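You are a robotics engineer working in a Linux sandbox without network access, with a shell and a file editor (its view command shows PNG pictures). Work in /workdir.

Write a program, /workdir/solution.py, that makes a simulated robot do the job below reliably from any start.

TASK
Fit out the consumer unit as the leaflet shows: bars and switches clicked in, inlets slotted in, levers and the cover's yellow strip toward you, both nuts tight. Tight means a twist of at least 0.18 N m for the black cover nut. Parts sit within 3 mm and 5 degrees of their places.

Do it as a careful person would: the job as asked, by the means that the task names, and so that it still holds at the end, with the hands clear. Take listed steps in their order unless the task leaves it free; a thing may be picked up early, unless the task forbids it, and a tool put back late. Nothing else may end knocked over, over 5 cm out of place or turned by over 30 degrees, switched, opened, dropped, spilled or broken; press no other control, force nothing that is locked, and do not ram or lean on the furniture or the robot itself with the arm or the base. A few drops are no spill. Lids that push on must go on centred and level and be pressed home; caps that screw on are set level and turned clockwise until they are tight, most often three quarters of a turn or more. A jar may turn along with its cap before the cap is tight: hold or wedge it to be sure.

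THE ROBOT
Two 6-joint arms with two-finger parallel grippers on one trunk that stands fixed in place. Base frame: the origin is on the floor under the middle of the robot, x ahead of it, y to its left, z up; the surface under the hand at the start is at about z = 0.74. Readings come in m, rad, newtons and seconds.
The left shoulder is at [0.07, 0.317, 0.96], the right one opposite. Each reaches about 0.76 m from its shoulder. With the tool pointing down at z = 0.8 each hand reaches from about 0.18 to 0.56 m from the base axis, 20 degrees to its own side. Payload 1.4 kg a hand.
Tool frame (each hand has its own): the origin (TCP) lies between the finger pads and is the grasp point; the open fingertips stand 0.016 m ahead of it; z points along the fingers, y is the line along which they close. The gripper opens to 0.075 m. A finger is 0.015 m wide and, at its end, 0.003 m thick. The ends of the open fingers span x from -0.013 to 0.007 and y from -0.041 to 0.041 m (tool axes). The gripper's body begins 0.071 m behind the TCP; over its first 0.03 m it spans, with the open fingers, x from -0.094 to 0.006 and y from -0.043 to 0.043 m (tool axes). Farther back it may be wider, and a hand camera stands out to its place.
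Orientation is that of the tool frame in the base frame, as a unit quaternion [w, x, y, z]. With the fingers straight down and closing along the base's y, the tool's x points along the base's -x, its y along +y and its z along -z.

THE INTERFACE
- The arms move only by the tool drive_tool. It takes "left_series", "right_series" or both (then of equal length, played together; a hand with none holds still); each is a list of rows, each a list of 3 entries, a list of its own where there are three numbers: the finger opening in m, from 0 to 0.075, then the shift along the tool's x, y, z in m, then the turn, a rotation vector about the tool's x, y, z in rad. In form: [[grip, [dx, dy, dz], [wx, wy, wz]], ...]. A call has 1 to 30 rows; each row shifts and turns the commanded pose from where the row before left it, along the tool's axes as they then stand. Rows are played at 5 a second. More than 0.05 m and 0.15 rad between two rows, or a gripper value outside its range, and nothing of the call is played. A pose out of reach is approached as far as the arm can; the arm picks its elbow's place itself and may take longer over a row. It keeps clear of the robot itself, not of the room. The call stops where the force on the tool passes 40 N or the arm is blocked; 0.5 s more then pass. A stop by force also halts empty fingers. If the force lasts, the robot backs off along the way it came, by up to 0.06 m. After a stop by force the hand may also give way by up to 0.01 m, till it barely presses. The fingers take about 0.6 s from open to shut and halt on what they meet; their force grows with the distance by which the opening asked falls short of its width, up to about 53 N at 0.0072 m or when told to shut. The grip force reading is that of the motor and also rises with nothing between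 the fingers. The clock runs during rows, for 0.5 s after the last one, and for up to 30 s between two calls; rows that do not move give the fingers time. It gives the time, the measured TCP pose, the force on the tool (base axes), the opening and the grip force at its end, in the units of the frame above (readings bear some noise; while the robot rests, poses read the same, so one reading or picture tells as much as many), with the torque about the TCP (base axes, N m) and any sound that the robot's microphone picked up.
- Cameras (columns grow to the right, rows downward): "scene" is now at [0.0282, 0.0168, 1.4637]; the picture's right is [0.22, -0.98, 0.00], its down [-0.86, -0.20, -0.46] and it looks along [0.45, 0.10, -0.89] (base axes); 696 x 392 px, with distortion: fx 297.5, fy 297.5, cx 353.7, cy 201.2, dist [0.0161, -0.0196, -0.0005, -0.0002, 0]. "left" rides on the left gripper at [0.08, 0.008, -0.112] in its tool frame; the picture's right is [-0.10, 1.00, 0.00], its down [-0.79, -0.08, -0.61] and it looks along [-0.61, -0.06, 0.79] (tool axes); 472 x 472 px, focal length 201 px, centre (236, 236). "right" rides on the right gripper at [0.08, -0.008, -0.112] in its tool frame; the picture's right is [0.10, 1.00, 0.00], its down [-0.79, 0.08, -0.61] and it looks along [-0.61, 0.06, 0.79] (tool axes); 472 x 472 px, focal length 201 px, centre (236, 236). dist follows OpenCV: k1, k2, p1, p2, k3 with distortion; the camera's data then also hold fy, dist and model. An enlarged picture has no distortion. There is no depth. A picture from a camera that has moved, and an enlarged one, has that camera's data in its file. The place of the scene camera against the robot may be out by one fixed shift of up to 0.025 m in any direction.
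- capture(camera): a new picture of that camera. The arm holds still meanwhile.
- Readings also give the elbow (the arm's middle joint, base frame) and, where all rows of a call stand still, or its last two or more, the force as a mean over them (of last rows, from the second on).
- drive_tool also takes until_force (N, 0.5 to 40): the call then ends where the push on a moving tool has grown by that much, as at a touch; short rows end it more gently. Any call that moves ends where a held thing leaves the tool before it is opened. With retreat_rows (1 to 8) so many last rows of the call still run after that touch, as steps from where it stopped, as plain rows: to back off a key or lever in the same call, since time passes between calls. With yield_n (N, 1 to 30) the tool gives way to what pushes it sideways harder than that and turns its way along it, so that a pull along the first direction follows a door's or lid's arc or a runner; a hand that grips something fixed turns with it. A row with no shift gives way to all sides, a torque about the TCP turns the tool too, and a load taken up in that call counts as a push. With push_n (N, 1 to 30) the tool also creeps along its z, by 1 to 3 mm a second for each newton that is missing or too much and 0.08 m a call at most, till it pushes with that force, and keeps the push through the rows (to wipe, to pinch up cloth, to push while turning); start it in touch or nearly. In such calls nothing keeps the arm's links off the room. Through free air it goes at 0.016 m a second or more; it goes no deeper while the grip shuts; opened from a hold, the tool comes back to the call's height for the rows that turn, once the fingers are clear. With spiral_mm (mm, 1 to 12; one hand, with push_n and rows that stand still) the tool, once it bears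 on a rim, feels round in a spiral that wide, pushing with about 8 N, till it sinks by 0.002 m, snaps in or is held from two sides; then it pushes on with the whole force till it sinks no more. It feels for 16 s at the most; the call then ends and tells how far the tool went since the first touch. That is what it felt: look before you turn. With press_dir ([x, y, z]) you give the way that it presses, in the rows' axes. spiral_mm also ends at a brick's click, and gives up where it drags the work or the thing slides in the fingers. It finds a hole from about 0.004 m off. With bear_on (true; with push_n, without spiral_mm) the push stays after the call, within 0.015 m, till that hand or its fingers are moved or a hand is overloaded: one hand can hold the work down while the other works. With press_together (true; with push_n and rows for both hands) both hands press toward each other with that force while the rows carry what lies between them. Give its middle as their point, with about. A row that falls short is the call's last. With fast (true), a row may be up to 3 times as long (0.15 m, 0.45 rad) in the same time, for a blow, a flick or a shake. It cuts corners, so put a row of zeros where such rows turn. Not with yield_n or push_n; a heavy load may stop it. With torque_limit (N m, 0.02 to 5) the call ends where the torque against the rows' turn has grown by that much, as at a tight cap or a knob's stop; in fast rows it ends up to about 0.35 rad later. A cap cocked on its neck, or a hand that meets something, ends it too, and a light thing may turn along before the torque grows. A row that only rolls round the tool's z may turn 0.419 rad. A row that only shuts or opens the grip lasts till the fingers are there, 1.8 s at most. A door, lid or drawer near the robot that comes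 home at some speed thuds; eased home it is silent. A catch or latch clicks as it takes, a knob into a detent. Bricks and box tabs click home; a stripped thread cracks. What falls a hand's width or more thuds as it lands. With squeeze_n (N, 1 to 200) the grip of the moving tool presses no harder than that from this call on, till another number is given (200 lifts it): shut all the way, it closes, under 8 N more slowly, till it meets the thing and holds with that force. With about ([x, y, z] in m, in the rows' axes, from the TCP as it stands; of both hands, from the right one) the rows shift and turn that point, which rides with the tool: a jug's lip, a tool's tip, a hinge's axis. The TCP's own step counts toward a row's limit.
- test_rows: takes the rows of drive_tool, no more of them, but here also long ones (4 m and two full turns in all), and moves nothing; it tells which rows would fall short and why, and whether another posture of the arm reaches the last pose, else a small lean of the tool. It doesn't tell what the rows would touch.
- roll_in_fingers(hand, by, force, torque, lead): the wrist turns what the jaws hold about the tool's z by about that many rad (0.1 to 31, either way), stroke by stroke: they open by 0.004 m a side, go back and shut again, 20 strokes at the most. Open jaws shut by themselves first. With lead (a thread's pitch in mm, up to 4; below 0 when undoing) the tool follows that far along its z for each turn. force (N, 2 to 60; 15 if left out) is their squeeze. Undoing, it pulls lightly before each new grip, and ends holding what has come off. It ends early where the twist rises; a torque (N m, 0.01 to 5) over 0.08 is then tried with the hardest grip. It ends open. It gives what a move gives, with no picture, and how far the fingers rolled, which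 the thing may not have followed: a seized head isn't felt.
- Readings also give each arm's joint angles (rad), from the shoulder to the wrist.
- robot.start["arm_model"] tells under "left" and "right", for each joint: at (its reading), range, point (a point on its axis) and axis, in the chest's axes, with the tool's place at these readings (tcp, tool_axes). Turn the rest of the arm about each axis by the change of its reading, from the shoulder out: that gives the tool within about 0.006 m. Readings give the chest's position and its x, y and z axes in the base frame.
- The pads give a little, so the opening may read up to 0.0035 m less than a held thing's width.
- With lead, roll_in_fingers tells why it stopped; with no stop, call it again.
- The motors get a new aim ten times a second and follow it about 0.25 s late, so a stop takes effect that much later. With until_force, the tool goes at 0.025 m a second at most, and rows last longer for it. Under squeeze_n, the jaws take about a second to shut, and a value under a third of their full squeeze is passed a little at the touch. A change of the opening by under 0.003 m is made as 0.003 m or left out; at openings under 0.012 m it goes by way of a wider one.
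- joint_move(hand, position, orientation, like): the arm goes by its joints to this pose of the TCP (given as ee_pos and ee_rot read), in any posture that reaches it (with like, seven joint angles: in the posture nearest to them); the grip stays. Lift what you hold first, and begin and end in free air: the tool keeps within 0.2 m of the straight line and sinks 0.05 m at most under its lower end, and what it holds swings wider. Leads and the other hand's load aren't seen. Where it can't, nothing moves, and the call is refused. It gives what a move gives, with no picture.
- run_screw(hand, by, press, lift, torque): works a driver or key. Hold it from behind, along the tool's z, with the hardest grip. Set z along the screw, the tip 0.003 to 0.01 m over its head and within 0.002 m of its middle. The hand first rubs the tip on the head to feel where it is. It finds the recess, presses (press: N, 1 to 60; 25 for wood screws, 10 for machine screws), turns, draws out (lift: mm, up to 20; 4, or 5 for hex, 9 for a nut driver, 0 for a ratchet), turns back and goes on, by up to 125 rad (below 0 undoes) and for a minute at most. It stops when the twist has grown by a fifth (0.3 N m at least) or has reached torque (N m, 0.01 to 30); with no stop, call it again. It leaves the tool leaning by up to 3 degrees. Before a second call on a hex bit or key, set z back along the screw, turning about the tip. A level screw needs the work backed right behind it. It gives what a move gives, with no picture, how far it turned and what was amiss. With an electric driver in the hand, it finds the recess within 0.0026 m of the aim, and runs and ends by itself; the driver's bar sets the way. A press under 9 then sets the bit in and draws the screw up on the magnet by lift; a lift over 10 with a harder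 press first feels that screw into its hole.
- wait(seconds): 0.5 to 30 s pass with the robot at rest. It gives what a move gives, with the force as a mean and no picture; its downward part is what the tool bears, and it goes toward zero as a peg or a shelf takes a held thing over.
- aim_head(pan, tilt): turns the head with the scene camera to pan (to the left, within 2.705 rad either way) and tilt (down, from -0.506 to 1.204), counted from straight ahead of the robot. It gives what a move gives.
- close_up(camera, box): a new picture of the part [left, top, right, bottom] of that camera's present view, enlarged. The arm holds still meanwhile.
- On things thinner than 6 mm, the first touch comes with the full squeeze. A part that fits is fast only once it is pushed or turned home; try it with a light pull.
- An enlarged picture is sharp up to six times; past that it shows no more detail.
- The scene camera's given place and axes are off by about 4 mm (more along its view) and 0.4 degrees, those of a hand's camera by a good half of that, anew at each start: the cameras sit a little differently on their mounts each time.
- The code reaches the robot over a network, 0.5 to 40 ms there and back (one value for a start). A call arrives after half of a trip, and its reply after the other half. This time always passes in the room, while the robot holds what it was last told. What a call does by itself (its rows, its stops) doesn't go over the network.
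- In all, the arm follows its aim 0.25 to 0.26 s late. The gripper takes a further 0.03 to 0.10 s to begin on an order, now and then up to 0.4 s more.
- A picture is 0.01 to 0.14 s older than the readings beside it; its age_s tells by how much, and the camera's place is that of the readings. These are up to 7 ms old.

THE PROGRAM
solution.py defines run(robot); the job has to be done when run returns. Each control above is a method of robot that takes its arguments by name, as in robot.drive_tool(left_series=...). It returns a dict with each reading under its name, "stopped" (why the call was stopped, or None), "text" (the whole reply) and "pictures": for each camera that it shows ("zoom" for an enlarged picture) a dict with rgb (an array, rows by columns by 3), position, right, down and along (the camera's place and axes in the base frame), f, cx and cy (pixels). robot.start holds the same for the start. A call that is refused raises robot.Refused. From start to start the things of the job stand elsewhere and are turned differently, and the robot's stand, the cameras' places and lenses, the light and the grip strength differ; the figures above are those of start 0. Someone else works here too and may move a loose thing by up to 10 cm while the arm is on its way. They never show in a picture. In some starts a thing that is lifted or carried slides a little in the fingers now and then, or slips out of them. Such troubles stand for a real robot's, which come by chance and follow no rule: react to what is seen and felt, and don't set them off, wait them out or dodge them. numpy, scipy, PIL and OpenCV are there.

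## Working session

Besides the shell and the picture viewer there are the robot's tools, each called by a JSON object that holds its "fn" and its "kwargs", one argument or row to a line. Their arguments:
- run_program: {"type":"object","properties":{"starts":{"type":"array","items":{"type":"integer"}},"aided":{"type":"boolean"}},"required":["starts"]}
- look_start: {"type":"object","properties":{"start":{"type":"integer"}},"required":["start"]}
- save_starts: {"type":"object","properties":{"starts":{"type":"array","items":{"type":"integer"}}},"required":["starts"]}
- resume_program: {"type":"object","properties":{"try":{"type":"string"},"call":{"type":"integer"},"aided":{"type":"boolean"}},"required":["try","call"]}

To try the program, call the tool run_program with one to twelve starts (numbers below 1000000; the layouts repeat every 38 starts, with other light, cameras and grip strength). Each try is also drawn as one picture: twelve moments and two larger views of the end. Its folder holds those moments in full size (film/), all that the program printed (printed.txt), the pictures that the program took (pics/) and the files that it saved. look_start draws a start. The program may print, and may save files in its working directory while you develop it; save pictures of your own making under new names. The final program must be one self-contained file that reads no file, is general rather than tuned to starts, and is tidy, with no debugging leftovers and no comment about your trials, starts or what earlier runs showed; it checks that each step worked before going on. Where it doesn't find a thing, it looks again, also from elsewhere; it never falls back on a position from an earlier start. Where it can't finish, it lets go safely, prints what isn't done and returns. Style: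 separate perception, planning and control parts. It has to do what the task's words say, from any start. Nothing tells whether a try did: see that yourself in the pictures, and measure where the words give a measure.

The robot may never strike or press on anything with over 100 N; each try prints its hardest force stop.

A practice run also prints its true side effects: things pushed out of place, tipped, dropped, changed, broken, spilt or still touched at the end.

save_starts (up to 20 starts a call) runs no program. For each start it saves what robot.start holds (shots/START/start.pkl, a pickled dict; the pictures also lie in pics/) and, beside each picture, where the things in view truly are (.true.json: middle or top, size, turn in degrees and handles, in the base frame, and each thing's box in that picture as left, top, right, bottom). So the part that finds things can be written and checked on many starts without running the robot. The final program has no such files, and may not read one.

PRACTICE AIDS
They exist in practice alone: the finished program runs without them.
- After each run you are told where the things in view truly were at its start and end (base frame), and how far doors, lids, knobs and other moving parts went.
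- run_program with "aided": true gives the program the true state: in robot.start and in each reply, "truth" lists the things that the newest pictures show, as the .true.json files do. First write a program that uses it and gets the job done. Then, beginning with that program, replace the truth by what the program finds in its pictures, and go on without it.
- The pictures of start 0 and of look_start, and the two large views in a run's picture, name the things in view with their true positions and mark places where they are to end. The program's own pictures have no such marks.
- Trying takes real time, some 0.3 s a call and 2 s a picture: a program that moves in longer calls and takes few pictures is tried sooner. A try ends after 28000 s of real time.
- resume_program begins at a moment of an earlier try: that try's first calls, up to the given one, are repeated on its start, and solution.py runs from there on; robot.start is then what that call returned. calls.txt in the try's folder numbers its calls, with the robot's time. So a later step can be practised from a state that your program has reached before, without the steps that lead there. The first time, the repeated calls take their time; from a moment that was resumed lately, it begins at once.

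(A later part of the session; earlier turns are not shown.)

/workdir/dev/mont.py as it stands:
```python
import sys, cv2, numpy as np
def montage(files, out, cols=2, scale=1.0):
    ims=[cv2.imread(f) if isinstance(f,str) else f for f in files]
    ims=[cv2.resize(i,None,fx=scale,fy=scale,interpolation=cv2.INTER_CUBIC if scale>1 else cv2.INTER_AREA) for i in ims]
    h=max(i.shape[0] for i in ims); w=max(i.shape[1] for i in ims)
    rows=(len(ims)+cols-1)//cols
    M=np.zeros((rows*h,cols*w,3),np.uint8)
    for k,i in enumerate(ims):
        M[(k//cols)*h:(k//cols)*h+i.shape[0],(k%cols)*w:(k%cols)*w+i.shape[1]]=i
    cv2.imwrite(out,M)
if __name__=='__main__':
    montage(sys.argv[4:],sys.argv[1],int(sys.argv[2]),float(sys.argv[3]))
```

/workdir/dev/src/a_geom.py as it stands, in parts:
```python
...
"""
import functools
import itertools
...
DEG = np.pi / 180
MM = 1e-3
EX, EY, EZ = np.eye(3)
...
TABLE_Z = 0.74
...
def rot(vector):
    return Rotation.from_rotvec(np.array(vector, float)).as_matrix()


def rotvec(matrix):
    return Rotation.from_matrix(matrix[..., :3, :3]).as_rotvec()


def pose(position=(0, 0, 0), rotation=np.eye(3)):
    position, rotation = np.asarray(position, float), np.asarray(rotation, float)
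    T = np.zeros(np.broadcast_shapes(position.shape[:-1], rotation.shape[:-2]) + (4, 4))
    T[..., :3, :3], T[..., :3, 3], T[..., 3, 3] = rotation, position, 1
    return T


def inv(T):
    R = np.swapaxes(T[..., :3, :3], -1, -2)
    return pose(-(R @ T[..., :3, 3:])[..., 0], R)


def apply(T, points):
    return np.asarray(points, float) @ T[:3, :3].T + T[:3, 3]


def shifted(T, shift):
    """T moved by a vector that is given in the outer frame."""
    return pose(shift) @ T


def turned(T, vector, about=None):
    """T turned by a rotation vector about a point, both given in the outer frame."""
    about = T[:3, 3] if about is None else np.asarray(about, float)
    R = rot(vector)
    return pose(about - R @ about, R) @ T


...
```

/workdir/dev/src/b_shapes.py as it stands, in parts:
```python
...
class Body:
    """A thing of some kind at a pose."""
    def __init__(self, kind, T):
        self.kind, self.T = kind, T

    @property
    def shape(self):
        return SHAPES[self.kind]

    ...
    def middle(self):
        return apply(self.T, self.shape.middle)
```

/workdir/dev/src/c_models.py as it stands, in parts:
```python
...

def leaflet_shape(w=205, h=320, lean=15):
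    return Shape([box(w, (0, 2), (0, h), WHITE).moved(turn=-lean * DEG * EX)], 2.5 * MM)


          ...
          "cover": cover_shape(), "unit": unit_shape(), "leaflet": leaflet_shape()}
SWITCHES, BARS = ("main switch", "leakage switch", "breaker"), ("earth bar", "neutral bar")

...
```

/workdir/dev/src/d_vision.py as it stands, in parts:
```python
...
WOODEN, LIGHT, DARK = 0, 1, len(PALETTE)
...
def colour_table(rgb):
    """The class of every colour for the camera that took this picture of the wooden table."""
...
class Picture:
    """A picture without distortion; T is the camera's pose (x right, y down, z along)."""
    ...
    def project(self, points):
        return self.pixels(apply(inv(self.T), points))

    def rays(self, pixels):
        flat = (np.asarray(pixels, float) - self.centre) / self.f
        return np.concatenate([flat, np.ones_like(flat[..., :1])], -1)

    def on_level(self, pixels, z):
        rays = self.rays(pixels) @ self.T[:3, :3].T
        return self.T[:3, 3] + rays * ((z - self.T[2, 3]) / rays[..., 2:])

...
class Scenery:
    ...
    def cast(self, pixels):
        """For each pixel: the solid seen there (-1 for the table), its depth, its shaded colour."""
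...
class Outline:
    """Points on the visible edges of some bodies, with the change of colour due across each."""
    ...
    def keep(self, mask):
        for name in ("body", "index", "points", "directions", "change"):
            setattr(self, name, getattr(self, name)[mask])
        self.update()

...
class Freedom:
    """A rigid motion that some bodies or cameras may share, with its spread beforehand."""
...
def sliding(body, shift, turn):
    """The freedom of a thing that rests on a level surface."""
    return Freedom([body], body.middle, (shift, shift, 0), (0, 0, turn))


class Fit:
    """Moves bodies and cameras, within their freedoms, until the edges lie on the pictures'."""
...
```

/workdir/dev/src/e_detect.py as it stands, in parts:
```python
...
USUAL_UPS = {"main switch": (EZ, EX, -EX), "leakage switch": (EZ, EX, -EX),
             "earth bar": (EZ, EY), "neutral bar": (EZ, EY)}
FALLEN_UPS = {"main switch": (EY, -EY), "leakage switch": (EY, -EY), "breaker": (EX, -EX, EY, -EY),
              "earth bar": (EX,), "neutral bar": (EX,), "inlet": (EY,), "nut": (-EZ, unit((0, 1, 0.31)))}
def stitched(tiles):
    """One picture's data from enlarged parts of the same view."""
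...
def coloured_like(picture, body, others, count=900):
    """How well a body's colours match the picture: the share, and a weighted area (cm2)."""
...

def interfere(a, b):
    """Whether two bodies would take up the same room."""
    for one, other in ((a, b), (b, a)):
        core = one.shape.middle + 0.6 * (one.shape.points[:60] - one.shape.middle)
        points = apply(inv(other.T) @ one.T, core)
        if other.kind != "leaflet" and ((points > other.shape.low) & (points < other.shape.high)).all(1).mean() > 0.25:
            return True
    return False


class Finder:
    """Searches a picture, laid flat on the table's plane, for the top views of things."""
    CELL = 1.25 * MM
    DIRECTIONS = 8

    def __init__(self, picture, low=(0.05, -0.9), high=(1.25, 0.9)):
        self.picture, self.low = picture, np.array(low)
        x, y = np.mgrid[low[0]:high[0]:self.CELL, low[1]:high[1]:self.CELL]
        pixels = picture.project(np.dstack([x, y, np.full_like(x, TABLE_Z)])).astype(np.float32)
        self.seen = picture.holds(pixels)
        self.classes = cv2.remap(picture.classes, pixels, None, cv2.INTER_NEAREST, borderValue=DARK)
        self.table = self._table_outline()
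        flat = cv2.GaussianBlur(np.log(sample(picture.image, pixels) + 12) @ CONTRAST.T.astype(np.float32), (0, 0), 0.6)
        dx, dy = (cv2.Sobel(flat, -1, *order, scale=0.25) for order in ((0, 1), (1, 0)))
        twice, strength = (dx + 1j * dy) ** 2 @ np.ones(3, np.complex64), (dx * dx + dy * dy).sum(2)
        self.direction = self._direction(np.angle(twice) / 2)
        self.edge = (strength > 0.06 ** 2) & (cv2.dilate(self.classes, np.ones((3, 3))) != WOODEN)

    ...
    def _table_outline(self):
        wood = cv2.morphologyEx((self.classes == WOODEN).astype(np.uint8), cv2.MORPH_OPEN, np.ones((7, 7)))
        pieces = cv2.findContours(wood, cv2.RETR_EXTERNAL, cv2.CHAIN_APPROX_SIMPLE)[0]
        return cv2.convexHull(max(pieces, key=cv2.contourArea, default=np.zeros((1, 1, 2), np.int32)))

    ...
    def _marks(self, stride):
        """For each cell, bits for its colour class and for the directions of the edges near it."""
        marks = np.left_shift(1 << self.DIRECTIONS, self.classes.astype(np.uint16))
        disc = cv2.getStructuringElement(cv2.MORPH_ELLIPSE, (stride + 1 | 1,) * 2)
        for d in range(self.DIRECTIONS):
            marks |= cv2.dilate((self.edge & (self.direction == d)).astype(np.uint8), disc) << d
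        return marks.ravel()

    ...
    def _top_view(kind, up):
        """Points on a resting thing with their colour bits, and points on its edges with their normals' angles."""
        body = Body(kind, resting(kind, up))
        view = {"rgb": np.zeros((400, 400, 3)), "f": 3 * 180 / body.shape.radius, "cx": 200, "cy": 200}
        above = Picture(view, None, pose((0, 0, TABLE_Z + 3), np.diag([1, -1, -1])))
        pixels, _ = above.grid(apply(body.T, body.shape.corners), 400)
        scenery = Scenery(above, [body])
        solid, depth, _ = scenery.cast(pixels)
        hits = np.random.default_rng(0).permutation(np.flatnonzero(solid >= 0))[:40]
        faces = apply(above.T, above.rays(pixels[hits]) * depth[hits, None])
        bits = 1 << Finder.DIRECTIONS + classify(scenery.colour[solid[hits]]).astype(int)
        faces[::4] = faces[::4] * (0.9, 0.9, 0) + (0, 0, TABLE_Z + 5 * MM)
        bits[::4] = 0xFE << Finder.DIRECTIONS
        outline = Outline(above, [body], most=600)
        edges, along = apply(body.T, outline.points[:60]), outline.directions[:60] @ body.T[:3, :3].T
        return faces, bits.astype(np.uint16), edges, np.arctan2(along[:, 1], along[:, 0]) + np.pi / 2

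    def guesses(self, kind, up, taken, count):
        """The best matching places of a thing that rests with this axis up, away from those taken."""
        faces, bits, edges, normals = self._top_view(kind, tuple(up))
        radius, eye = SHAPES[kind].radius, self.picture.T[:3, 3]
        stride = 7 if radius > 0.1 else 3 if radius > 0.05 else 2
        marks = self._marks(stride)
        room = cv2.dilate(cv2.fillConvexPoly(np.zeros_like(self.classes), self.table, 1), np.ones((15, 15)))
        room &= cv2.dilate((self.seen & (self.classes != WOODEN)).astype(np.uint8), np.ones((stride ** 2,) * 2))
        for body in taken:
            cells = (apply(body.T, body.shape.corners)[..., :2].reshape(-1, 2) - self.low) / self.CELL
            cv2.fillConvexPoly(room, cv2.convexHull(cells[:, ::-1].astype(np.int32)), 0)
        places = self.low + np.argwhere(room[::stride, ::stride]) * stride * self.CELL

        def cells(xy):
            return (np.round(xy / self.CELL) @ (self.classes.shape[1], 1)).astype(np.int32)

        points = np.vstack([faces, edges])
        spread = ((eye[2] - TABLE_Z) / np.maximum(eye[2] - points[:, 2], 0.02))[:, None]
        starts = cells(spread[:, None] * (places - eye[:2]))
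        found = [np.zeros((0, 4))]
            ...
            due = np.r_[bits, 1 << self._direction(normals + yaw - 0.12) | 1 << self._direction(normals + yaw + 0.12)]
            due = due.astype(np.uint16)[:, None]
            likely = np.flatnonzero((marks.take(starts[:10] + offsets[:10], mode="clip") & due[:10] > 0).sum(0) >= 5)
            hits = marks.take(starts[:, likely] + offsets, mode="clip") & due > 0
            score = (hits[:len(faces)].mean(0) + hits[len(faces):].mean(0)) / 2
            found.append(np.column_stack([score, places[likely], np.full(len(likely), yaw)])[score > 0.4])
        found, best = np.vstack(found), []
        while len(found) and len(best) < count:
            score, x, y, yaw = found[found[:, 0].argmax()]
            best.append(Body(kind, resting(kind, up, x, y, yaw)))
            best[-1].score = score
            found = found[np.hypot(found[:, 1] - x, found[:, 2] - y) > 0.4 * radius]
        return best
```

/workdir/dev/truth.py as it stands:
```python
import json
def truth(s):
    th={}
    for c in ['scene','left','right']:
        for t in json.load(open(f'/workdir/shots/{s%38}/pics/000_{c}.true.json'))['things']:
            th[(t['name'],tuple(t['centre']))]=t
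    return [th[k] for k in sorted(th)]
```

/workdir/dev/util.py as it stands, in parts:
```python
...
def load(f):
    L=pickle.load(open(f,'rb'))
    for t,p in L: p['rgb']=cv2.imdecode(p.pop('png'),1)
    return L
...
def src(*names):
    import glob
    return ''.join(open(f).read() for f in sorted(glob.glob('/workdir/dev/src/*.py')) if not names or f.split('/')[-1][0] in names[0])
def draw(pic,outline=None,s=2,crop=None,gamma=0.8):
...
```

View /tmp/a.png

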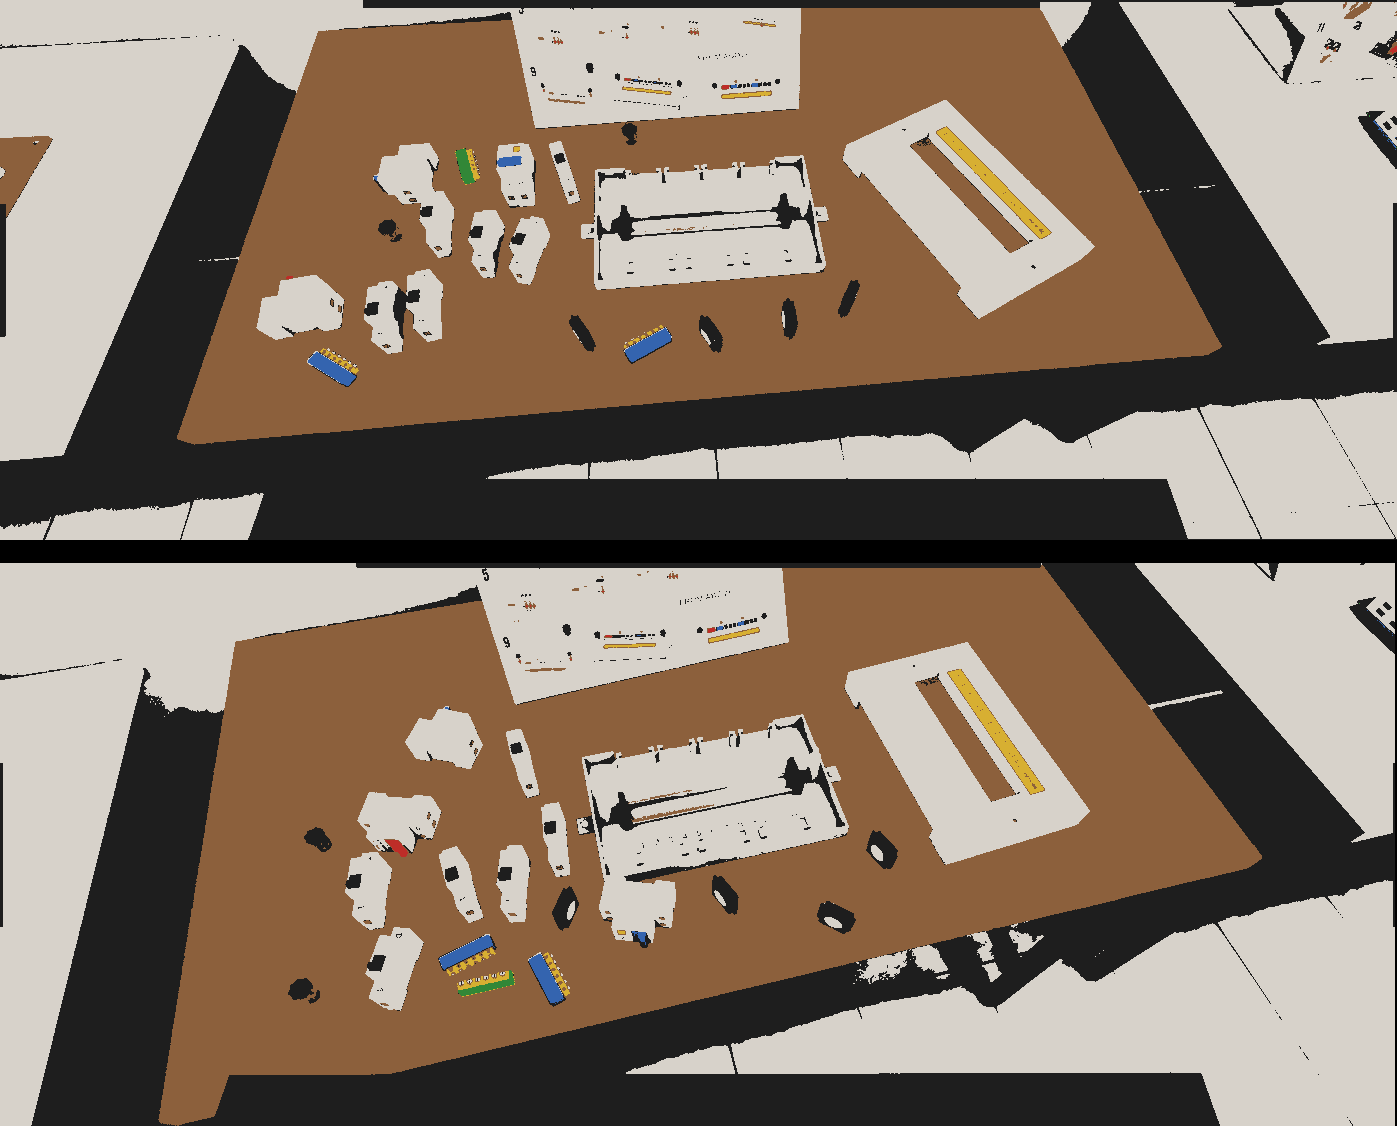

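```bash
cd /workdir/dev; python3 - <<'EOF'
p='src/e_detect.py'; s=open(p).read()
s=s.replace('''        outline = Outline(above, [body], most=600)
''','''        half = np.abs(apply(body.T, body.shape.corners)[..., :2]).max((0, 1)) + 0.08 * body.shape.radius
        ring = [(*half * place, TABLE_Z) for place in itertools.product((-1, -0.4, 0.4, 1), repeat=2)
                if np.abs(place).max() == 1]
        faces, bits = np.vstack([faces, ring]), np.r_[bits, [1 << Finder.DIRECTIONS + WOODEN] * len(ring)]
        outline = Outline(above, [body], most=600)
''')
s=s.replace("            best[-1].score = score\n","").replace("score, x, y, yaw = found","_, x, y, yaw = found")
s+='''
    def find(self, kinds, known, fallen=False):
        """Bodies of the listed kinds, as far as the picture shows them beside those known."""
        wanted, found, options = list(kinds), [], []
        for kind in dict.fromkeys(wanted):
            for up in USUAL_UPS.get(kind, (EZ,)) + FALLEN_UPS.get(kind, ()) * fallen:
                options += self.guesses(kind, up, known, 2 * wanted.count(kind) + 2)
        worth = {body: self._worth(body, known) for body in options}
        while worth and max(worth.values()) > 0:
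            body = max(worth, key=worth.get)
            del worth[body]
            if any(interfere(body, other) for other in known + found):
                continue
            choose_twin(self.picture, body, near(body, known + found), wanted)
            if body.kind in wanted:
                wanted.remove(body.kind)
                found.append(body)
                for other in near(body, worth):
                    worth[other] = 0 if interfere(body, other) else self._worth(other, known + found)
        return found

    def _worth(self, body, known):
        others = near(body, known)
        fit = Fit([self.picture], [body], [sliding(body, 4 * MM, 8 * DEG)], others, reaches=(6, 3), most=150)
        share, area = coloured_like(self.picture, body, others, 400)
        support, _ = fit.support()
        body.q = (round(support, 2), round(share, 2))
        return area * (support * share) ** 2 if support > 0.4 and share > 0.6 else 0

    def find_large(self, kind, known):
        """The one large thing of this kind, in a picture whose camera may be higher or lower than given."""
        options = []
        for guess in self.guesses(kind, EZ, known, 3):
            for body in (guess, Body(kind, turned(guess.T, np.pi * EZ))):
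                trial = copy.copy(self.picture)
                freedoms = [sliding(body, 0.01, 3 * DEG), Freedom([trial], body.middle, (0, 0, 0.015), 0, trial.T[:3, :3])]
                options.append((Fit([trial], [body], freedoms, known, (14, 7, 3), 120).support()[0], body))
        support, body = max(options, key=lambda option: option[0], default=(0, None))
        return [body] if support > 0.3 else []
'''
s=s.replace('''class Finder:''','''def near(body, others, margin=0.02):
    return [other for other in others if other is not body
            and np.linalg.norm(other.middle - body.middle) < other.shape.radius + body.shape.radius + margin]


def choose_twin(picture, body, others, kinds):
    """Settles a switch's kind and the side of its lever, which only its small coloured pieces tell."""
    if body.kind in SWITCHES:
        alike = [kind for kind in dict.fromkeys(kinds) if np.allclose(SHAPES[kind].high, body.shape.high)]
        twins = [Body(kind, body.T @ pose(rotation=rot(yaw * EZ))) for kind in alike for yaw in (0, np.pi)]
        best = max(twins, key=lambda twin: coloured_like(picture, twin, others, 6000)[1], default=body)
        body.kind, body.T = best.kind, best.T


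class Finder:''')
open(p,'w').write(s)
p='src/a_geom.py'; s=open(p).read(); s=s.replace("import functools","import copy\nimport functools"); open(p,'w').write(s)
EOF
cat > t2.py <<'EOF'
from util import *
import time
exec(src('abcde'))
from truth import truth
from scipy.optimize import minimize
SHAPES['leaflet']=leaflet_shape(205,120,15)
for s in range(3,15):
    L=load(f'../data/scene_{s}.pkl'); t0=time.time()
    m=stitched([p for t,p in L if t=='tile']); pic=Picture(m,colour_table(m['rgb']))
    F=Finder(pic); known=F.find_large('unit',[]); known+=F.find_large('cover',known)
    z0=pic.T[2,3]
    fit=Fit([pic],known,[sliding(b,.02,2*DEG) for b in known]+[Freedom([pic],pic.T[:3,3],(0,0,.015),(.3*DEG,.3*DEG,0))],reaches=(16,8,4,3))
    F=Finder(pic); SHAPES['leaflet']=leaflet_shape(205,120,15); g=F.guesses('leaflet',EZ,known,2)[0]
    w=Picture([p for t,p in L if t=='whole'][0],pic.table,pic.T)
    best=[]
    for W in (190,195,200,205,210):
      for lean in (5,10,15,20,25):
        SHAPES['leaflet']=leaflet_shape(W,300,lean); b=Body('leaflet',g.T)
        best.append((Fit([pic,w],[b],[sliding(b,.02,3*DEG)],reaches=(20,8,3),most=80).support()[0],W,lean,b))
    sup,W,lean,b=max(best,key=lambda a:a[0]); hs=[]
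    for h in range(270,380,5):
        SHAPES['leaflet']=leaflet_shape(W,h,lean); hs.append((Fit([w],[b],[sliding(b,1e-5,1e-5)],reaches=(3,)).support()[0],h))
    rel=inv(known[0].T)@b.T
    print(s,'dz %.1f'%((pic.T[2,3]-z0)*1e3),[round(fit.support(b)[0],2) for b in known],'leaf %.2f'%sup,W,lean,max(hs),rel[:2,3],round(rotvec(rel)[2]/DEG,1),'table',np.round(np.array(cv2.minAreaRect(F.table)[1])*1.25))
EOF
python3 t2.py
```

```text
3 dz -2.9 [0.78, 0.91] leaf 0.32 205 5 (0.4789652280416915, 325) [0.0297 0.2562] 175.7 table [ 727. 1298.]
4 dz -5.3 [0.77, 0.86] leaf 0.27 205 5 (0.4419445526724607, 325) [-0.0399  0.2714] -177.9 table [ 729. 1299.]
5 dz 5.9 [0.77, 0.87] leaf 0.48 210 15 (0.42094032387193914, 310) [0.029  0.2769] -167.9 table [ 725. 1297.]
6 dz 11.7 [0.81, 0.9] leaf 0.36 205 20 (0.42993011762394057, 315) [-0.0478  0.3174] -13.9 table [ 726. 1297.]
7 dz 1.4 [0.76, 0.83] leaf 0.89 210 25 (0.8871030005760459, 375) [-0.0259  0.2436] 3.3 table [ 727. 1299.]
8 dz -2.8 [0.76, 0.84] leaf 0.27 190 5 (0.5372881493565568, 335) [0.0973 0.2752] 170.7 table [1299.  727.]
9 dz 2.9 [0.78, 0.88] leaf 0.35 195 5 (0.5569310574995844, 325) [-0.0249  0.3064] -179.0 table [ 727. 1298.]
10 dz 0.2 [0.77, 0.95] leaf 0.83 210 25 (0.895412847540452, 305) [-0.0399  0.1879] -12.8 table [1298.  727.]
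11 dz -0.8 [0.77, 0.9] leaf 0.82 210 25 (0.8653707798625025, 305) [-0.0746  0.1959] 8.7 table [1298.  727.]
12 dz -0.3 [0.78, 0.89] leaf 0.32 210 15 (0.35105058508477327, 375) [0.1055 0.3765] -178.3 table [1298.  728.]
13 dz -0.5 [0.78, 0.91] leaf 0.29 190 10 (0.3221962845138478, 275) [-0.0328  0.2714] -178.8 table [1299.  724.]
14 dz 5.3 [0.75, 0.87] leaf 0.74 210 25 (0.8906029511992278, 305) [0.0682 0.2183] 8.3 table [1299.  725.]
```

```bash
cd /workdir/dev; python3 - <<'EOF'
p='src/e_detect.py'; s=open(p).read()
s=s.replace("np.flatnonzero(solid >= 0))[:40]","np.flatnonzero((solid >= 0) & (depth > 2.9)))[:40]")
s=s.replace('''        outline = Outline(above, [body], most=600)
''','''        outline = Outline(above, [body], most=600)
        outline.keep(outline.local[:, 2] > 2.9)
''')
s=s.replace('''            cells = (apply(body.T, body.shape.corners)[..., :2].reshape(-1, 2) - self.low) / self.CELL
            cv2.fillConvexPoly(room, cv2.convexHull(cells[:, ::-1].astype(np.int32)), 0)
''','''            corners = apply(body.T, body.shape.corners).reshape(-1, 3)
            behind = self.picture.on_level(self.picture.project(corners), np.minimum(corners[:, 2:], TABLE_Z + 0.03))
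            hidden = (behind[:, 1::-1] - self.low[::-1]) / self.CELL
            cv2.fillConvexPoly(room, cv2.convexHull(hidden.astype(np.int32)), 0)
''')
s+='''

def survey(picture, kinds):
    """The table's outline and the things on it; sets the camera's height and tilt right on the way."""
    def settle(bodies, spread, reaches):
        camera = Freedom([picture], picture.T[:3, 3], (0, 0, 0.015), (0.3 * DEG, 0.3 * DEG, 0))
        Fit([picture], bodies, [camera] + [sliding(body, spread, 2 * DEG) for body in bodies], (), reaches, 150)

    finder, bodies = Finder(picture), []
    for kind in ("leaflet", "unit", "cover"):
        bodies += finder.find_large(kind, bodies)
    if bodies:
        settle(bodies, 0.02, (16, 8, 4))
        finder = Finder(picture)
        bodies += finder.find([kind for kind in kinds if kind != "cover"], bodies)
        settle(bodies, 0.01, (3, 3))
    return finder.low + finder.table[:, 0, ::-1] * finder.CELL, bodies
'''
open(p,'w').write(s)
p='src/c_models.py'; s=open(p).read(); s=s.replace("w=205, h=320, lean=15","w=210, h=305, lean=25"); open(p,'w').write(s)
EOF
cat > t3.py <<'EOF'
from util import *
import time
exec(src('abcde'))
from truth import truth
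KINDS=['earth bar']+['neutral bar']*2+['inlet']*4+['main switch']+['leakage switch']*2+['breaker']*6+['cover']+['nut']*2
NAME={'cable inlet':'inlet','white front cover':'cover','red main switch':'main switch','blue earth leakage switch':'leakage switch','narrow circuit breaker':'breaker','green earth bar':'earth bar','blue neutral bar':'neutral bar'}
for s in map(int,sys.argv[1:]):
    L=load(f'../data/scene_{s}.pkl'); t0=time.time()
    m=stitched([p for t,p in L if t=='tile']); pic=Picture(m,colour_table(m['rgb']))
    table,B=survey(pic,KINDS); t=time.time()-t0
    D=[];N=[]
    for th in truth(s):
        k=NAME.get(th['name'],'nut'); c=[b.middle-th['centre'] for b in B if b.kind==k] or [np.ones(3)]
        D.append(min(c,key=np.linalg.norm)); N.append(k)
    D=np.array(D); off=np.median(D,0); off[2]=0; e=np.linalg.norm(D-off,axis=1)
    miss=list(KINDS)+['unit','leaflet']; [miss.remove(b.kind) for b in B]
    q=np.array([b.q for b in B[3:]])
    print(s,'%.1fs'%t,'off',(off[:2]*1e3).round(),'med %.1f'%(np.median(e)*1e3),'bad',[(n,round(x*1e3)) for n,x in zip(N,e) if x>0.004],'miss',miss,'minq',q.min(0),'leaf %.2f'%Fit([pic],B[:1],[sliding(B[0],1e-4,1e-4)],B[1:],(3,)).support()[0],'unit',(B[1].T[:3,3]-off)[:2].round(3),round(rotvec(B[1].T)[2]/DEG))
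    pickle.dump((table-off[:2],[(b.kind,shifted(b.T,-off)) for b in B],off),open(f'../data/map_{s}.pkl','wb'))
    cv2.imwrite(f'/tmp/d{s}.png',draw(pic,Outline(pic,B),1))
EOF
python3 t3.py 0 1 2 3 4 5 6 7 > /tmp/o1 & python3 t3.py 8 9 10 11 12 13 14 >/tmp/o2; wait; cat /tmp/o1 /tmp/o2
```

```text
0 10.8s off [-15.   0.] med 0.7 bad [('inlet', 202), ('inlet', 263), ('main switch', 1741)] miss ['inlet', 'inlet', 'main switch'] minq [0.82 0.62] leaf 0.56 unit [0.425 0.136] -78
1 10.1s off [17. -7.] med 0.7 bad [] miss [] minq [0.78 0.69] leaf 0.82 unit [ 0.463 -0.104] -94
2 8.5s off [19. -5.] med 0.6 bad [('neutral bar', 9)] miss [] minq [0.78 0.75] leaf 0.90 unit [ 0.516 -0.034] -98
3 6.9s off [-16.  -6.] med 1.4 bad [] miss [] minq [0.78 0.71] leaf 0.85 unit [ 0.536 -0.027] -84
4 13.0s off [-19.  -0.] med 1.0 bad [] miss [] minq [0.8  0.74] leaf 0.45 unit [0.54 0.02] -85
5 8.7s off [-12.  18.] med 1.4 bad [('inlet', 222)] miss ['inlet'] minq [0.77 0.77] leaf 0.55 unit [ 0.492 -0.097] -90
6 14.2s off [ 15. -10.] med 1.0 bad [('inlet', 217)] miss ['inlet'] minq [0.7 0.7] leaf 0.84 unit [ 0.436 -0.092] -87
7 8.8s off [-13.   2.] med 0.6 bad [] miss [] minq [0.74 0.73] leaf 0.92 unit [0.535 0.002] -76
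8 6.8s off [-11.  11.] med 0.9 bad [] miss [] minq [0.82 0.7 ] leaf 0.75 unit [ 0.464 -0.155] -104
9 9.0s off [-6.  8.] med 0.6 bad [] miss [] minq [0.82 0.76] leaf 0.43 unit [0.493 0.012] -80
10 9.8s off [-18.   1.] med 1.1 bad [] miss [] minq [0.77 0.65] leaf 0.87 unit [ 0.49  -0.068] -97
11 13.9s off [10. 22.] med 1.8 bad [('cover', 4)] miss [] minq [0.8  0.63] leaf 0.55 unit [ 0.485 -0.106] -102
12 7.1s off [ -2. -18.] med 1.7 bad [('neutral bar', 9), ('cover', 5)] miss [] minq [0.64 0.67] leaf 0.84 unit [ 0.489 -0.053] -101
13 15.1s off [-16.  -9.] med 0.6 bad [('neutral bar', 265)] miss ['neutral bar'] minq [0.72 0.69] leaf 0.71 unit [ 0.41  -0.073] -91
14 13.8s off [-17.   2.] med 0.7 bad [('inlet', 337), ('inlet', 369)] miss ['inlet'] minq [0.45 0.65] leaf 0.65 unit [ 0.436 -0.056] -98
```

```bash
cd /workdir/dev; python3 -c "
from util import *
montage([cv2.imread(f'/tmp/d{s}.png')[:1130,100:2100] for s in (0,5,14,12)],'/tmp/a.png',2,0.5)"
```

```text
(no output)
```

View /tmp/a.png

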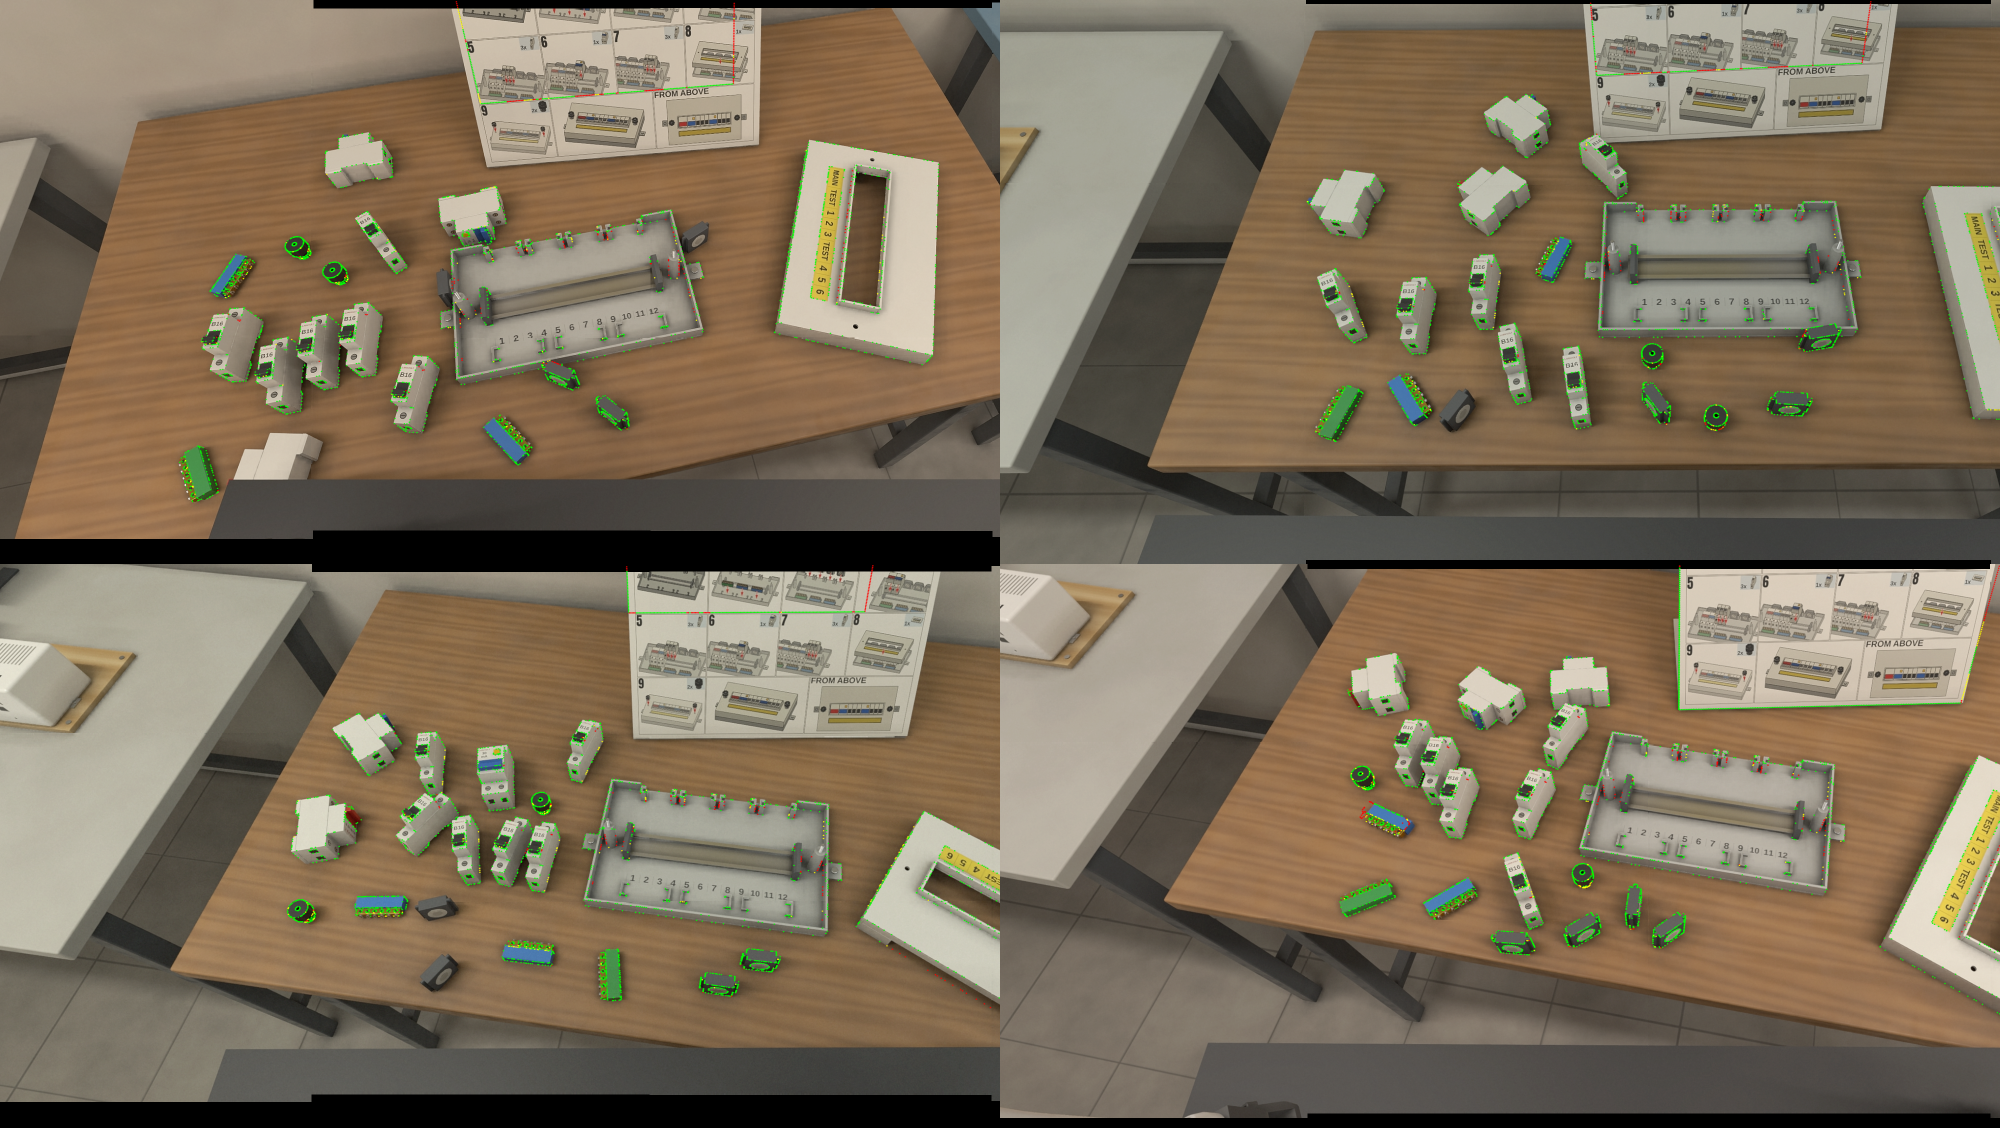

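```bash
cd /workdir/dev; python3 - <<'EOF'
p='src/e_detect.py'; s=open(p).read()
a=s.index("        half = np.abs(apply(body.T"); b=s.index("        outline = Outline(above")
s=s[:a]+s[b:]
s=s.replace('''        edges, along = apply(body.T''','''        beside = np.vstack([outline.pixels + side * 12 * outline.across for side in SIDES])
        bare = np.random.default_rng(0).permutation(np.flatnonzero(scenery.cast(beside)[0] < 0))[:24]
        around = apply(above.T, above.rays(beside[bare]) * np.tile(outline.local[:, 2], 2)[bare, None])
        faces, bits = np.vstack([faces, around]), np.r_[bits, [1 << Finder.DIRECTIONS + WOODEN] * len(bare)]
        edges, along = apply(body.T''')
s=s.replace('''        wanted, found, options = list(kinds), [], []
        for kind in dict.fromkeys(wanted):''','''        wanted, found, options = list(kinds), [], []
        for kind in dict.fromkeys(wanted):''')
s=s.replace("2 * wanted.count(kind) + 2)","wanted.count(kind) + 2)")
s=s.replace('''else self._worth(other, known + found)
        return found
''','''else self._worth(other, known + found)
        return found + self.find(wanted, known + found, fallen) if found and wanted else found
''')
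s=s.replace("support > 0.4 and share > 0.6","support > 0.62 and share > 0.55")
s=s.replace('''                options.append((Fit([trial], [body], freedoms, known, (14, 7, 3), 120).support()[0], body))
        support, body = max(options, key=lambda option: option[0], default=(0, None))
        return [body] if support > 0.3 else []''','''                options.append((Fit([trial], [body], freedoms, known, (14, 7, 3), 120).support()[0], body))
        support, body = max(options, key=lambda option: option[0], default=(0, None))
        return [body] if support > 0.3 else []''')
open(p,'w').write(s)
p='src/d_vision.py'; s=open(p).read(); s=s.replace("< 88)","< 100)"); open(p,'w').write(s)
EOF
export OMP_NUM_THREADS=1 OPENBLAS_NUM_THREADS=1; python3 t3.py 0 1 2 3 4 5 6 7 > /tmp/o1 & python3 t3.py 8 9 10 11 12 13 14 >/tmp/o2; wait; cat /tmp/o1 /tmp/o2 | cut -c1-150
```

```text
0 6.5s off [-15.   0.] med 0.7 bad [('inlet', 202), ('inlet', 263), ('main switch', 1740)] miss ['inlet', 'inlet', 'main switch'] minq [0.77 0.63] lea
1 5.8s off [17. -7.] med 0.7 bad [] miss [] minq [0.77 0.66] leaf 0.82 unit [ 0.463 -0.104] -94
2 7.2s off [19. -5.] med 0.7 bad [('leakage switch', 143), ('inlet', 72), ('main switch', 144)] miss ['inlet'] minq [0.78 0.74] leaf 0.90 unit [ 0.516
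3 6.8s off [-16.  -6.] med 1.4 bad [] miss [] minq [0.78 0.71] leaf 0.85 unit [ 0.536 -0.027] -84
4 7.0s off [-19.  -0.] med 0.9 bad [] miss [] minq [0.8  0.74] leaf 0.86 unit [0.54 0.02] -85
5 6.8s off [-12.  18.] med 1.6 bad [('neutral bar', 241)] miss ['neutral bar'] minq [0.82 0.78] leaf 0.85 unit [ 0.492 -0.097] -90
6 7.2s off [ 16. -10.] med 1.1 bad [('inlet', 217)] miss ['inlet'] minq [0.7 0.7] leaf 0.69 unit [ 0.436 -0.092] -87
7 5.5s off [-13.   2.] med 0.6 bad [] miss [] minq [0.74 0.74] leaf 0.92 unit [0.535 0.002] -76
8 5.9s off [-11.  11.] med 0.8 bad [('neutral bar', 9)] miss [] minq [0.71 0.64] leaf 0.75 unit [ 0.464 -0.155] -104
9 7.0s off [-6.  8.] med 0.6 bad [] miss [] minq [0.83 0.76] leaf 0.84 unit [0.493 0.012] -80
10 7.0s off [-18.   1.] med 1.1 bad [] miss [] minq [0.81 0.64] leaf 0.87 unit [ 0.49  -0.068] -97
11 6.9s off [10. 21.] med 2.0 bad [('neutral bar', 10), ('inlet', 81), ('inlet', 366), ('cover', 4)] miss ['inlet', 'inlet'] minq [0.63 0.65] leaf 0.8
12 6.0s off [ -2. -18.] med 1.7 bad [('neutral bar', 9), ('cover', 5)] miss [] minq [0.64 0.67] leaf 0.84 unit [ 0.489 -0.053] -101
13 6.9s off [-16.  -9.] med 0.6 bad [('neutral bar', 9), ('cover', 7)] miss [] minq [0.63 0.59] leaf 0.73 unit [ 0.41  -0.073] -91
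14 8.8s off [-17.   2.] med 0.7 bad [('inlet', 86)] miss ['inlet'] minq [0.78 0.67] leaf 0.77 unit [ 0.436 -0.056] -98
```

```bash
cd /workdir/dev; cat > t4.py <<'EOF'
from util import *
import time
exec(src('abcde').replace("            found = found[np.hypot","            best[-1].sc=found[:,0].max()\n            found = found[np.hypot"))
from truth import truth
s=int(sys.argv[1]); kind=sys.argv[2]; up=eval(sys.argv[3])
L=load(f'../data/scene_{s}.pkl')
m=stitched([p for t,p in L if t=='tile']); pic=Picture(m,colour_table(m['rgb']))
table,B=survey(pic,[]); F=Finder(pic); off=pickle.load(open(f'../data/map_{s}.pkl','rb'))[2]
print([((np.array(t['centre'])+off)[:2].round(3).tolist(),t['yaw']) for t in truth(s) if kind in t['name']])
for b in F.guesses(kind,up,B,8):
    a=b.middle[:2].round(3),round(np.arctan2(b.T[1,0],b.T[0,0])/DEG); w=F._worth(b,B); print('%.2f'%b.sc,a,b.middle[:2].round(3),round(np.arctan2(b.T[1,0],b.T[0,0])/DEG),b.q,'%.1f'%w,[interfere(b,o) for o in B])
EOF
python3 t4.py 14 inlet EZ; python3 t4.py 8 'neutral bar' EY; python3 t4.py 0 inlet EZ
```

```text
[([0.237, -0.056], -98.0), ([0.252, 0.28], 143.0), ([0.266, -0.108], -97.0), ([0.336, 0.299], 104.0)]
0.82 (array([ 0.238, -0.057]), -97) [ 0.238 -0.057] -98 (0.9, np.float64(0.82)) 3.3 [False, False, False]
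0.81 (array([ 0.268, -0.11 ]), -97) [ 0.267 -0.109] -96 (0.9, np.float64(0.87)) 4.6 [False, False, False]
0.75 (array([0.252, 0.277]), -38) [0.252 0.278] -37 (0.91, np.float64(0.84)) 5.2 [False, False, False]
0.73 (array([ 0.553, -0.74 ]), -56) [ 0.551 -0.742] -55 (0.33, np.float64(0.94)) 0.0 [False, False, False]
0.72 (array([0.54, 0.59]), 76) [0.539 0.589] 80 (0.17, np.float64(0.78)) 0.0 [False, False, False]
0.72 (array([ 0.36 , -0.708]), 99) [ 0.361 -0.707] 101 (0.12, np.float64(0.79)) 0.0 [False, False, False]
0.70 (array([0.208, 0.348]), 82) [0.209 0.349] 81 (0.24, np.float64(0.78)) 0.0 [False, False, False]
0.70 (array([0.553, 0.588]), -97) [0.553 0.588] -97 (0.22, np.float64(0.78)) 0.0 [False, False, False]
[([0.407, 0.245], -98.0)]
0.80 (array([0.408, 0.245]), -97) [0.407 0.245] -98 (0.89, np.float64(0.72)) 12.4 [False, False, False]
0.73 (array([0.428, 0.075]), 165) [0.428 0.075] 158 (0.8, np.float64(0.69)) 8.3 [False, False, False]
0.65 (array([0.405, 0.227]), -97) [0.404 0.227] -98 (0.53, np.float64(0.53)) 0.0 [False, False, False]
0.63 (array([0.41, 0.26]), -102) [0.409 0.262] -98 (0.59, np.float64(0.53)) 0.0 [False, False, False]
0.59 (array([0.412, 0.08 ]), 165) [0.412 0.081] 159 (0.53, np.float64(0.52)) 0.0 [False, False, False]
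0.58 (array([0.445, 0.068]), 165) [0.444 0.068] 159 (0.53, np.float64(0.54)) 0.0 [False, False, False]
0.52 (array([0.432, 0.062]), -15) [0.432 0.063] -22 (0.33, np.float64(0.54)) 0.0 [False, False, False]
0.52 (array([0.395, 0.083]), 175) [0.396 0.083] 171 (0.21, np.float64(0.33)) 0.0 [False, False, False]
[([0.243, 0.074], -127.0), ([0.29, 0.14], -113.0), ([0.41, 0.303], 15.0), ([0.491, -0.029], -53.0)]
0.85 (array([0.245, 0.075]), -126) [0.243 0.074] -127 (0.89, np.float64(0.92)) 4.8 [False, False, False]
0.79 (array([0.29, 0.14]), -120) [0.29 0.14] -113 (0.82, np.float64(0.92)) 4.5 [False, False, False]
0.75 (array([ 0.49 , -0.027]), -50) [ 0.491 -0.029] -53 (0.84, np.float64(0.92)) 5.6 [False, True, False]
0.73 (array([ 0.25, -0.38]), -85) [ 0.249 -0.38 ] -86 (0.16, np.float64(0.85)) 0.0 [False, False, False]
0.73 (array([ 0.252, -0.392]), -79) [ 0.254 -0.391] -79 (0.21, np.float64(0.79)) 0.0 [False, False, False]
0.73 (array([0.288, 0.46 ]), 29) [0.29  0.459] 28 (0.26, np.float64(0.66)) 0.0 [False, False, False]
0.72 (array([0.235, 0.065]), -149) [0.235 0.066] -150 (0.18, np.float64(0.63)) 0.0 [False, False, False]
0.71 (array([0.312, 0.422]), 18) [0.313 0.424] 17 (0.22, np.float64(0.6)) 0.0 [False, False, False]
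```

```bash
cd /workdir/dev; python3 - <<'EOF'
p='src/e_detect.py'; s=open(p).read()
a=s.index("def interfere"); b=s.index("def near")
s=s[:a]+'''def interfere(a, b):
    """Whether two bodies would take up the same room."""
    for one, other in ((a, b), (b, a)):
        core = one.shape.middle + 0.7 * (one.shape.points[:60] - one.shape.middle)
        heights = other.shape.planes[..., :3] @ apply(inv(other.T) @ one.T, core).T - other.shape.planes[..., 3:]
        if (heights < 0).all(1).any(0).mean() > 0.15:
            return True
    return False


'''+s[b:]
a=s.index("def choose_twin"); b=s.index("class Finder")
s=s[:a]+'''def read_lever(picture, body, others):
    """Settles the side of a switch's lever and notes how red it is; the outline tells neither."""
    kinds = WIDE_SWITCHES if body.kind in WIDE_SWITCHES else [body.kind]
    poses = [body.T, body.T @ pose(rotation=rot(np.pi * EZ))]
    match = np.array([[coloured_like(picture, Body(kind, T), others, 5000)[1] for T in poses] for kind in kinds])
    body.T = poses[int(match[:, 1].max() > match[:, 0].max() + 0.03)]
    body.redness += match[0].max() - match[-1].max()


def sort_wide_switches(bodies):
    """Makes the reddest of the wide switches the main one."""
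    wide = sorted((body for body in bodies if body.kind in WIDE_SWITCHES), key=lambda body: -body.redness)
    for body, kind in zip(wide, sorted((body.kind for body in wide), key=WIDE_SWITCHES.index)):
        body.kind = kind


'''+s[b:]
a=s.index("            if any(interfere(body, other) for other in known + found):"); b=s.index("                wanted.remove")
s=s[:a]+"            if body.kind in wanted and not any(interfere(body, other) for other in near(body, known + found)):\n"+s[b:]
s=s.replace('''        return found + self.find(''','''        for body in found:
            if body.kind in SWITCHES:
                read_lever(self.picture, body, near(body, known + found))
        return found + self.find(''')
s=s.replace("area * (support * share) ** 2","area * support ** 6")
s=s.replace('''        self.table = self._table_outline()
''','''        self.table = self._table_outline()
        self.on_table = cv2.fillConvexPoly(np.zeros_like(self.classes), self.table, 1)
''')
s=s.replace("return marks.ravel()","return (marks * self.on_table).ravel()")
s=s.replace("room = cv2.dilate(cv2.fillConvexPoly(np.zeros_like(self.classes), self.table, 1), np.ones((15, 15)))","room = cv2.erode(self.on_table, np.ones((9, 9)))")
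s=s.replace("        settle(bodies, 0.01, (3, 3))\n","        sort_wide_switches(bodies)\n        settle(bodies, 0.01, (3, 3))\n")
open(p,'w').write(s)
p='src/b_shapes.py'; s=open(p).read(); s=s.replace("        self.kind, self.T = kind, T\n","        self.kind, self.T = kind, T\n        self.redness = 0.0  # of a wide switch: how much more red than blue was seen on it\n"); open(p,'w').write(s)
p='src/c_models.py'; s=open(p).read(); s=s.replace('''SWITCHES, BARS = ("main switch", "leakage switch", "breaker"), ("earth bar", "neutral bar")''','''WIDE_SWITCHES, BARS = ("main switch", "leakage switch"), ("earth bar", "neutral bar")
SWITCHES = WIDE_SWITCHES + ("breaker",)'''); open(p,'w').write(s)
EOF
export OMP_NUM_THREADS=1 OPENBLAS_NUM_THREADS=1; python3 t3.py 0 1 2 3 4 5 6 7 > /tmp/o1 & python3 t3.py 8 9 10 11 12 13 14 >/tmp/o2; wait; cat /tmp/o1 /tmp/o2 | cut -c1-130
```

```text
0 4.8s off [-15.   0.] med 0.7 bad [('inlet', 202), ('main switch', 1741)] miss ['inlet', 'main switch'] minq [0.77 0.63] leaf 0.7
1 5.7s off [17. -7.] med 0.7 bad [] miss [] minq [0.77 0.66] leaf 0.82 unit [ 0.463 -0.104] -94
2 5.6s off [19. -5.] med 0.6 bad [] miss [] minq [0.78 0.74] leaf 0.90 unit [ 0.516 -0.035] -98
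3 5.7s off [-16.  -6.] med 1.4 bad [] miss [] minq [0.78 0.71] leaf 0.85 unit [ 0.536 -0.027] -84
4 6.4s off [-19.  -0.] med 0.9 bad [] miss [] minq [0.8  0.74] leaf 0.86 unit [0.54 0.02] -85
5 5.8s off [-12.  18.] med 1.6 bad [('neutral bar', 241)] miss ['neutral bar'] minq [0.82 0.78] leaf 0.85 unit [ 0.492 -0.097] -90
6 5.5s off [ 16. -10.] med 1.1 bad [] miss [] minq [0.7 0.7] leaf 0.69 unit [ 0.436 -0.092] -87
7 3.6s off [-13.   2.] med 0.6 bad [] miss [] minq [0.74 0.74] leaf 0.92 unit [0.535 0.002] -76
8 4.4s off [-11.  11.] med 0.8 bad [('neutral bar', 9)] miss [] minq [0.71 0.64] leaf 0.75 unit [ 0.464 -0.155] -104
9 5.8s off [-6.  8.] med 0.6 bad [] miss [] minq [0.83 0.76] leaf 0.84 unit [0.493 0.012] -80
10 6.0s off [-18.   1.] med 1.1 bad [] miss [] minq [0.81 0.64] leaf 0.87 unit [ 0.49  -0.068] -97
11 5.7s off [10. 21.] med 1.8 bad [('neutral bar', 10), ('cover', 4)] miss [] minq [0.63 0.65] leaf 0.82 unit [ 0.485 -0.106] -102
12 5.9s off [ -2. -18.] med 1.7 bad [('neutral bar', 9), ('cover', 5)] miss [] minq [0.64 0.67] leaf 0.84 unit [ 0.489 -0.053] -10
13 6.1s off [-16.  -9.] med 0.6 bad [('neutral bar', 9), ('cover', 7)] miss [] minq [0.63 0.59] leaf 0.73 unit [ 0.41  -0.073] -91
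14 5.9s off [-17.   2.] med 0.6 bad [] miss [] minq [0.78 0.67] leaf 0.77 unit [ 0.436 -0.056] -98
```

```bash
cd /workdir/dev; cat > t5.py <<'EOF'
from util import *
exec(src('abcde').replace("        return area * support ** 6","        if 'neutral' in body.kind: print(body.kind,body.middle.round(3),body.q,round(area,1),len(known))\n        return area * support ** 6"))
KINDS=['earth bar']+['neutral bar']*2+['inlet']*4+['main switch']+['leakage switch']*2+['breaker']*6+['cover']+['nut']*2
s=int(sys.argv[1]);L=load(f'../data/scene_{s}.pkl')
m=stitched([p for t,p in L if t=='tile']); pic=Picture(m,colour_table(m['rgb']))
table,B=survey(pic,KINDS)
EOF
python3 t5.py 8 | head -30
```

```text
neutral bar [0.425 0.356 0.753] (0.48, np.float64(0.24)) -0.5 3
neutral bar [0.423 0.07  0.753] (0.26, np.float64(0.28)) 1.5 3
neutral bar [0.415 0.243 0.753] (0.2, np.float64(0.45)) 9.2 3
neutral bar [0.412 0.085 0.753] (0.3, np.float64(0.33)) 3.3 3
neutral bar [0.408 0.253 0.746] (0.71, np.float64(0.64)) 24.8 3
neutral bar [0.405 0.235 0.746] (0.67, np.float64(0.61)) 22.7 3
neutral bar [0.428 0.075 0.746] (0.8, np.float64(0.69)) 27.1 3
neutral bar [0.444 0.069 0.746] (0.52, np.float64(0.54)) 16.9 3
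neutral bar [0.423 0.07  0.753] (0.26, np.float64(0.28)) 1.4 9
neutral bar [0.412 0.085 0.753] (0.31, np.float64(0.34)) 3.8 9
neutral bar [0.428 0.075 0.746] (0.83, np.float64(0.7)) 27.3 9
neutral bar [0.414 0.242 0.753] (0.2, np.float64(0.45)) 9.3 11
neutral bar [0.414 0.242 0.753] (0.2, np.float64(0.45)) 9.3 13
neutral bar [0.408 0.253 0.746] (0.71, np.float64(0.64)) 24.8 13
neutral bar [0.423 0.07  0.753] (0.2, np.float64(0.27)) 1.0 14
neutral bar [0.412 0.085 0.753] (0.36, np.float64(0.25)) 0.1 14
neutral bar [0.444 0.069 0.746] (0.44, np.float64(0.38)) 4.0 14
```

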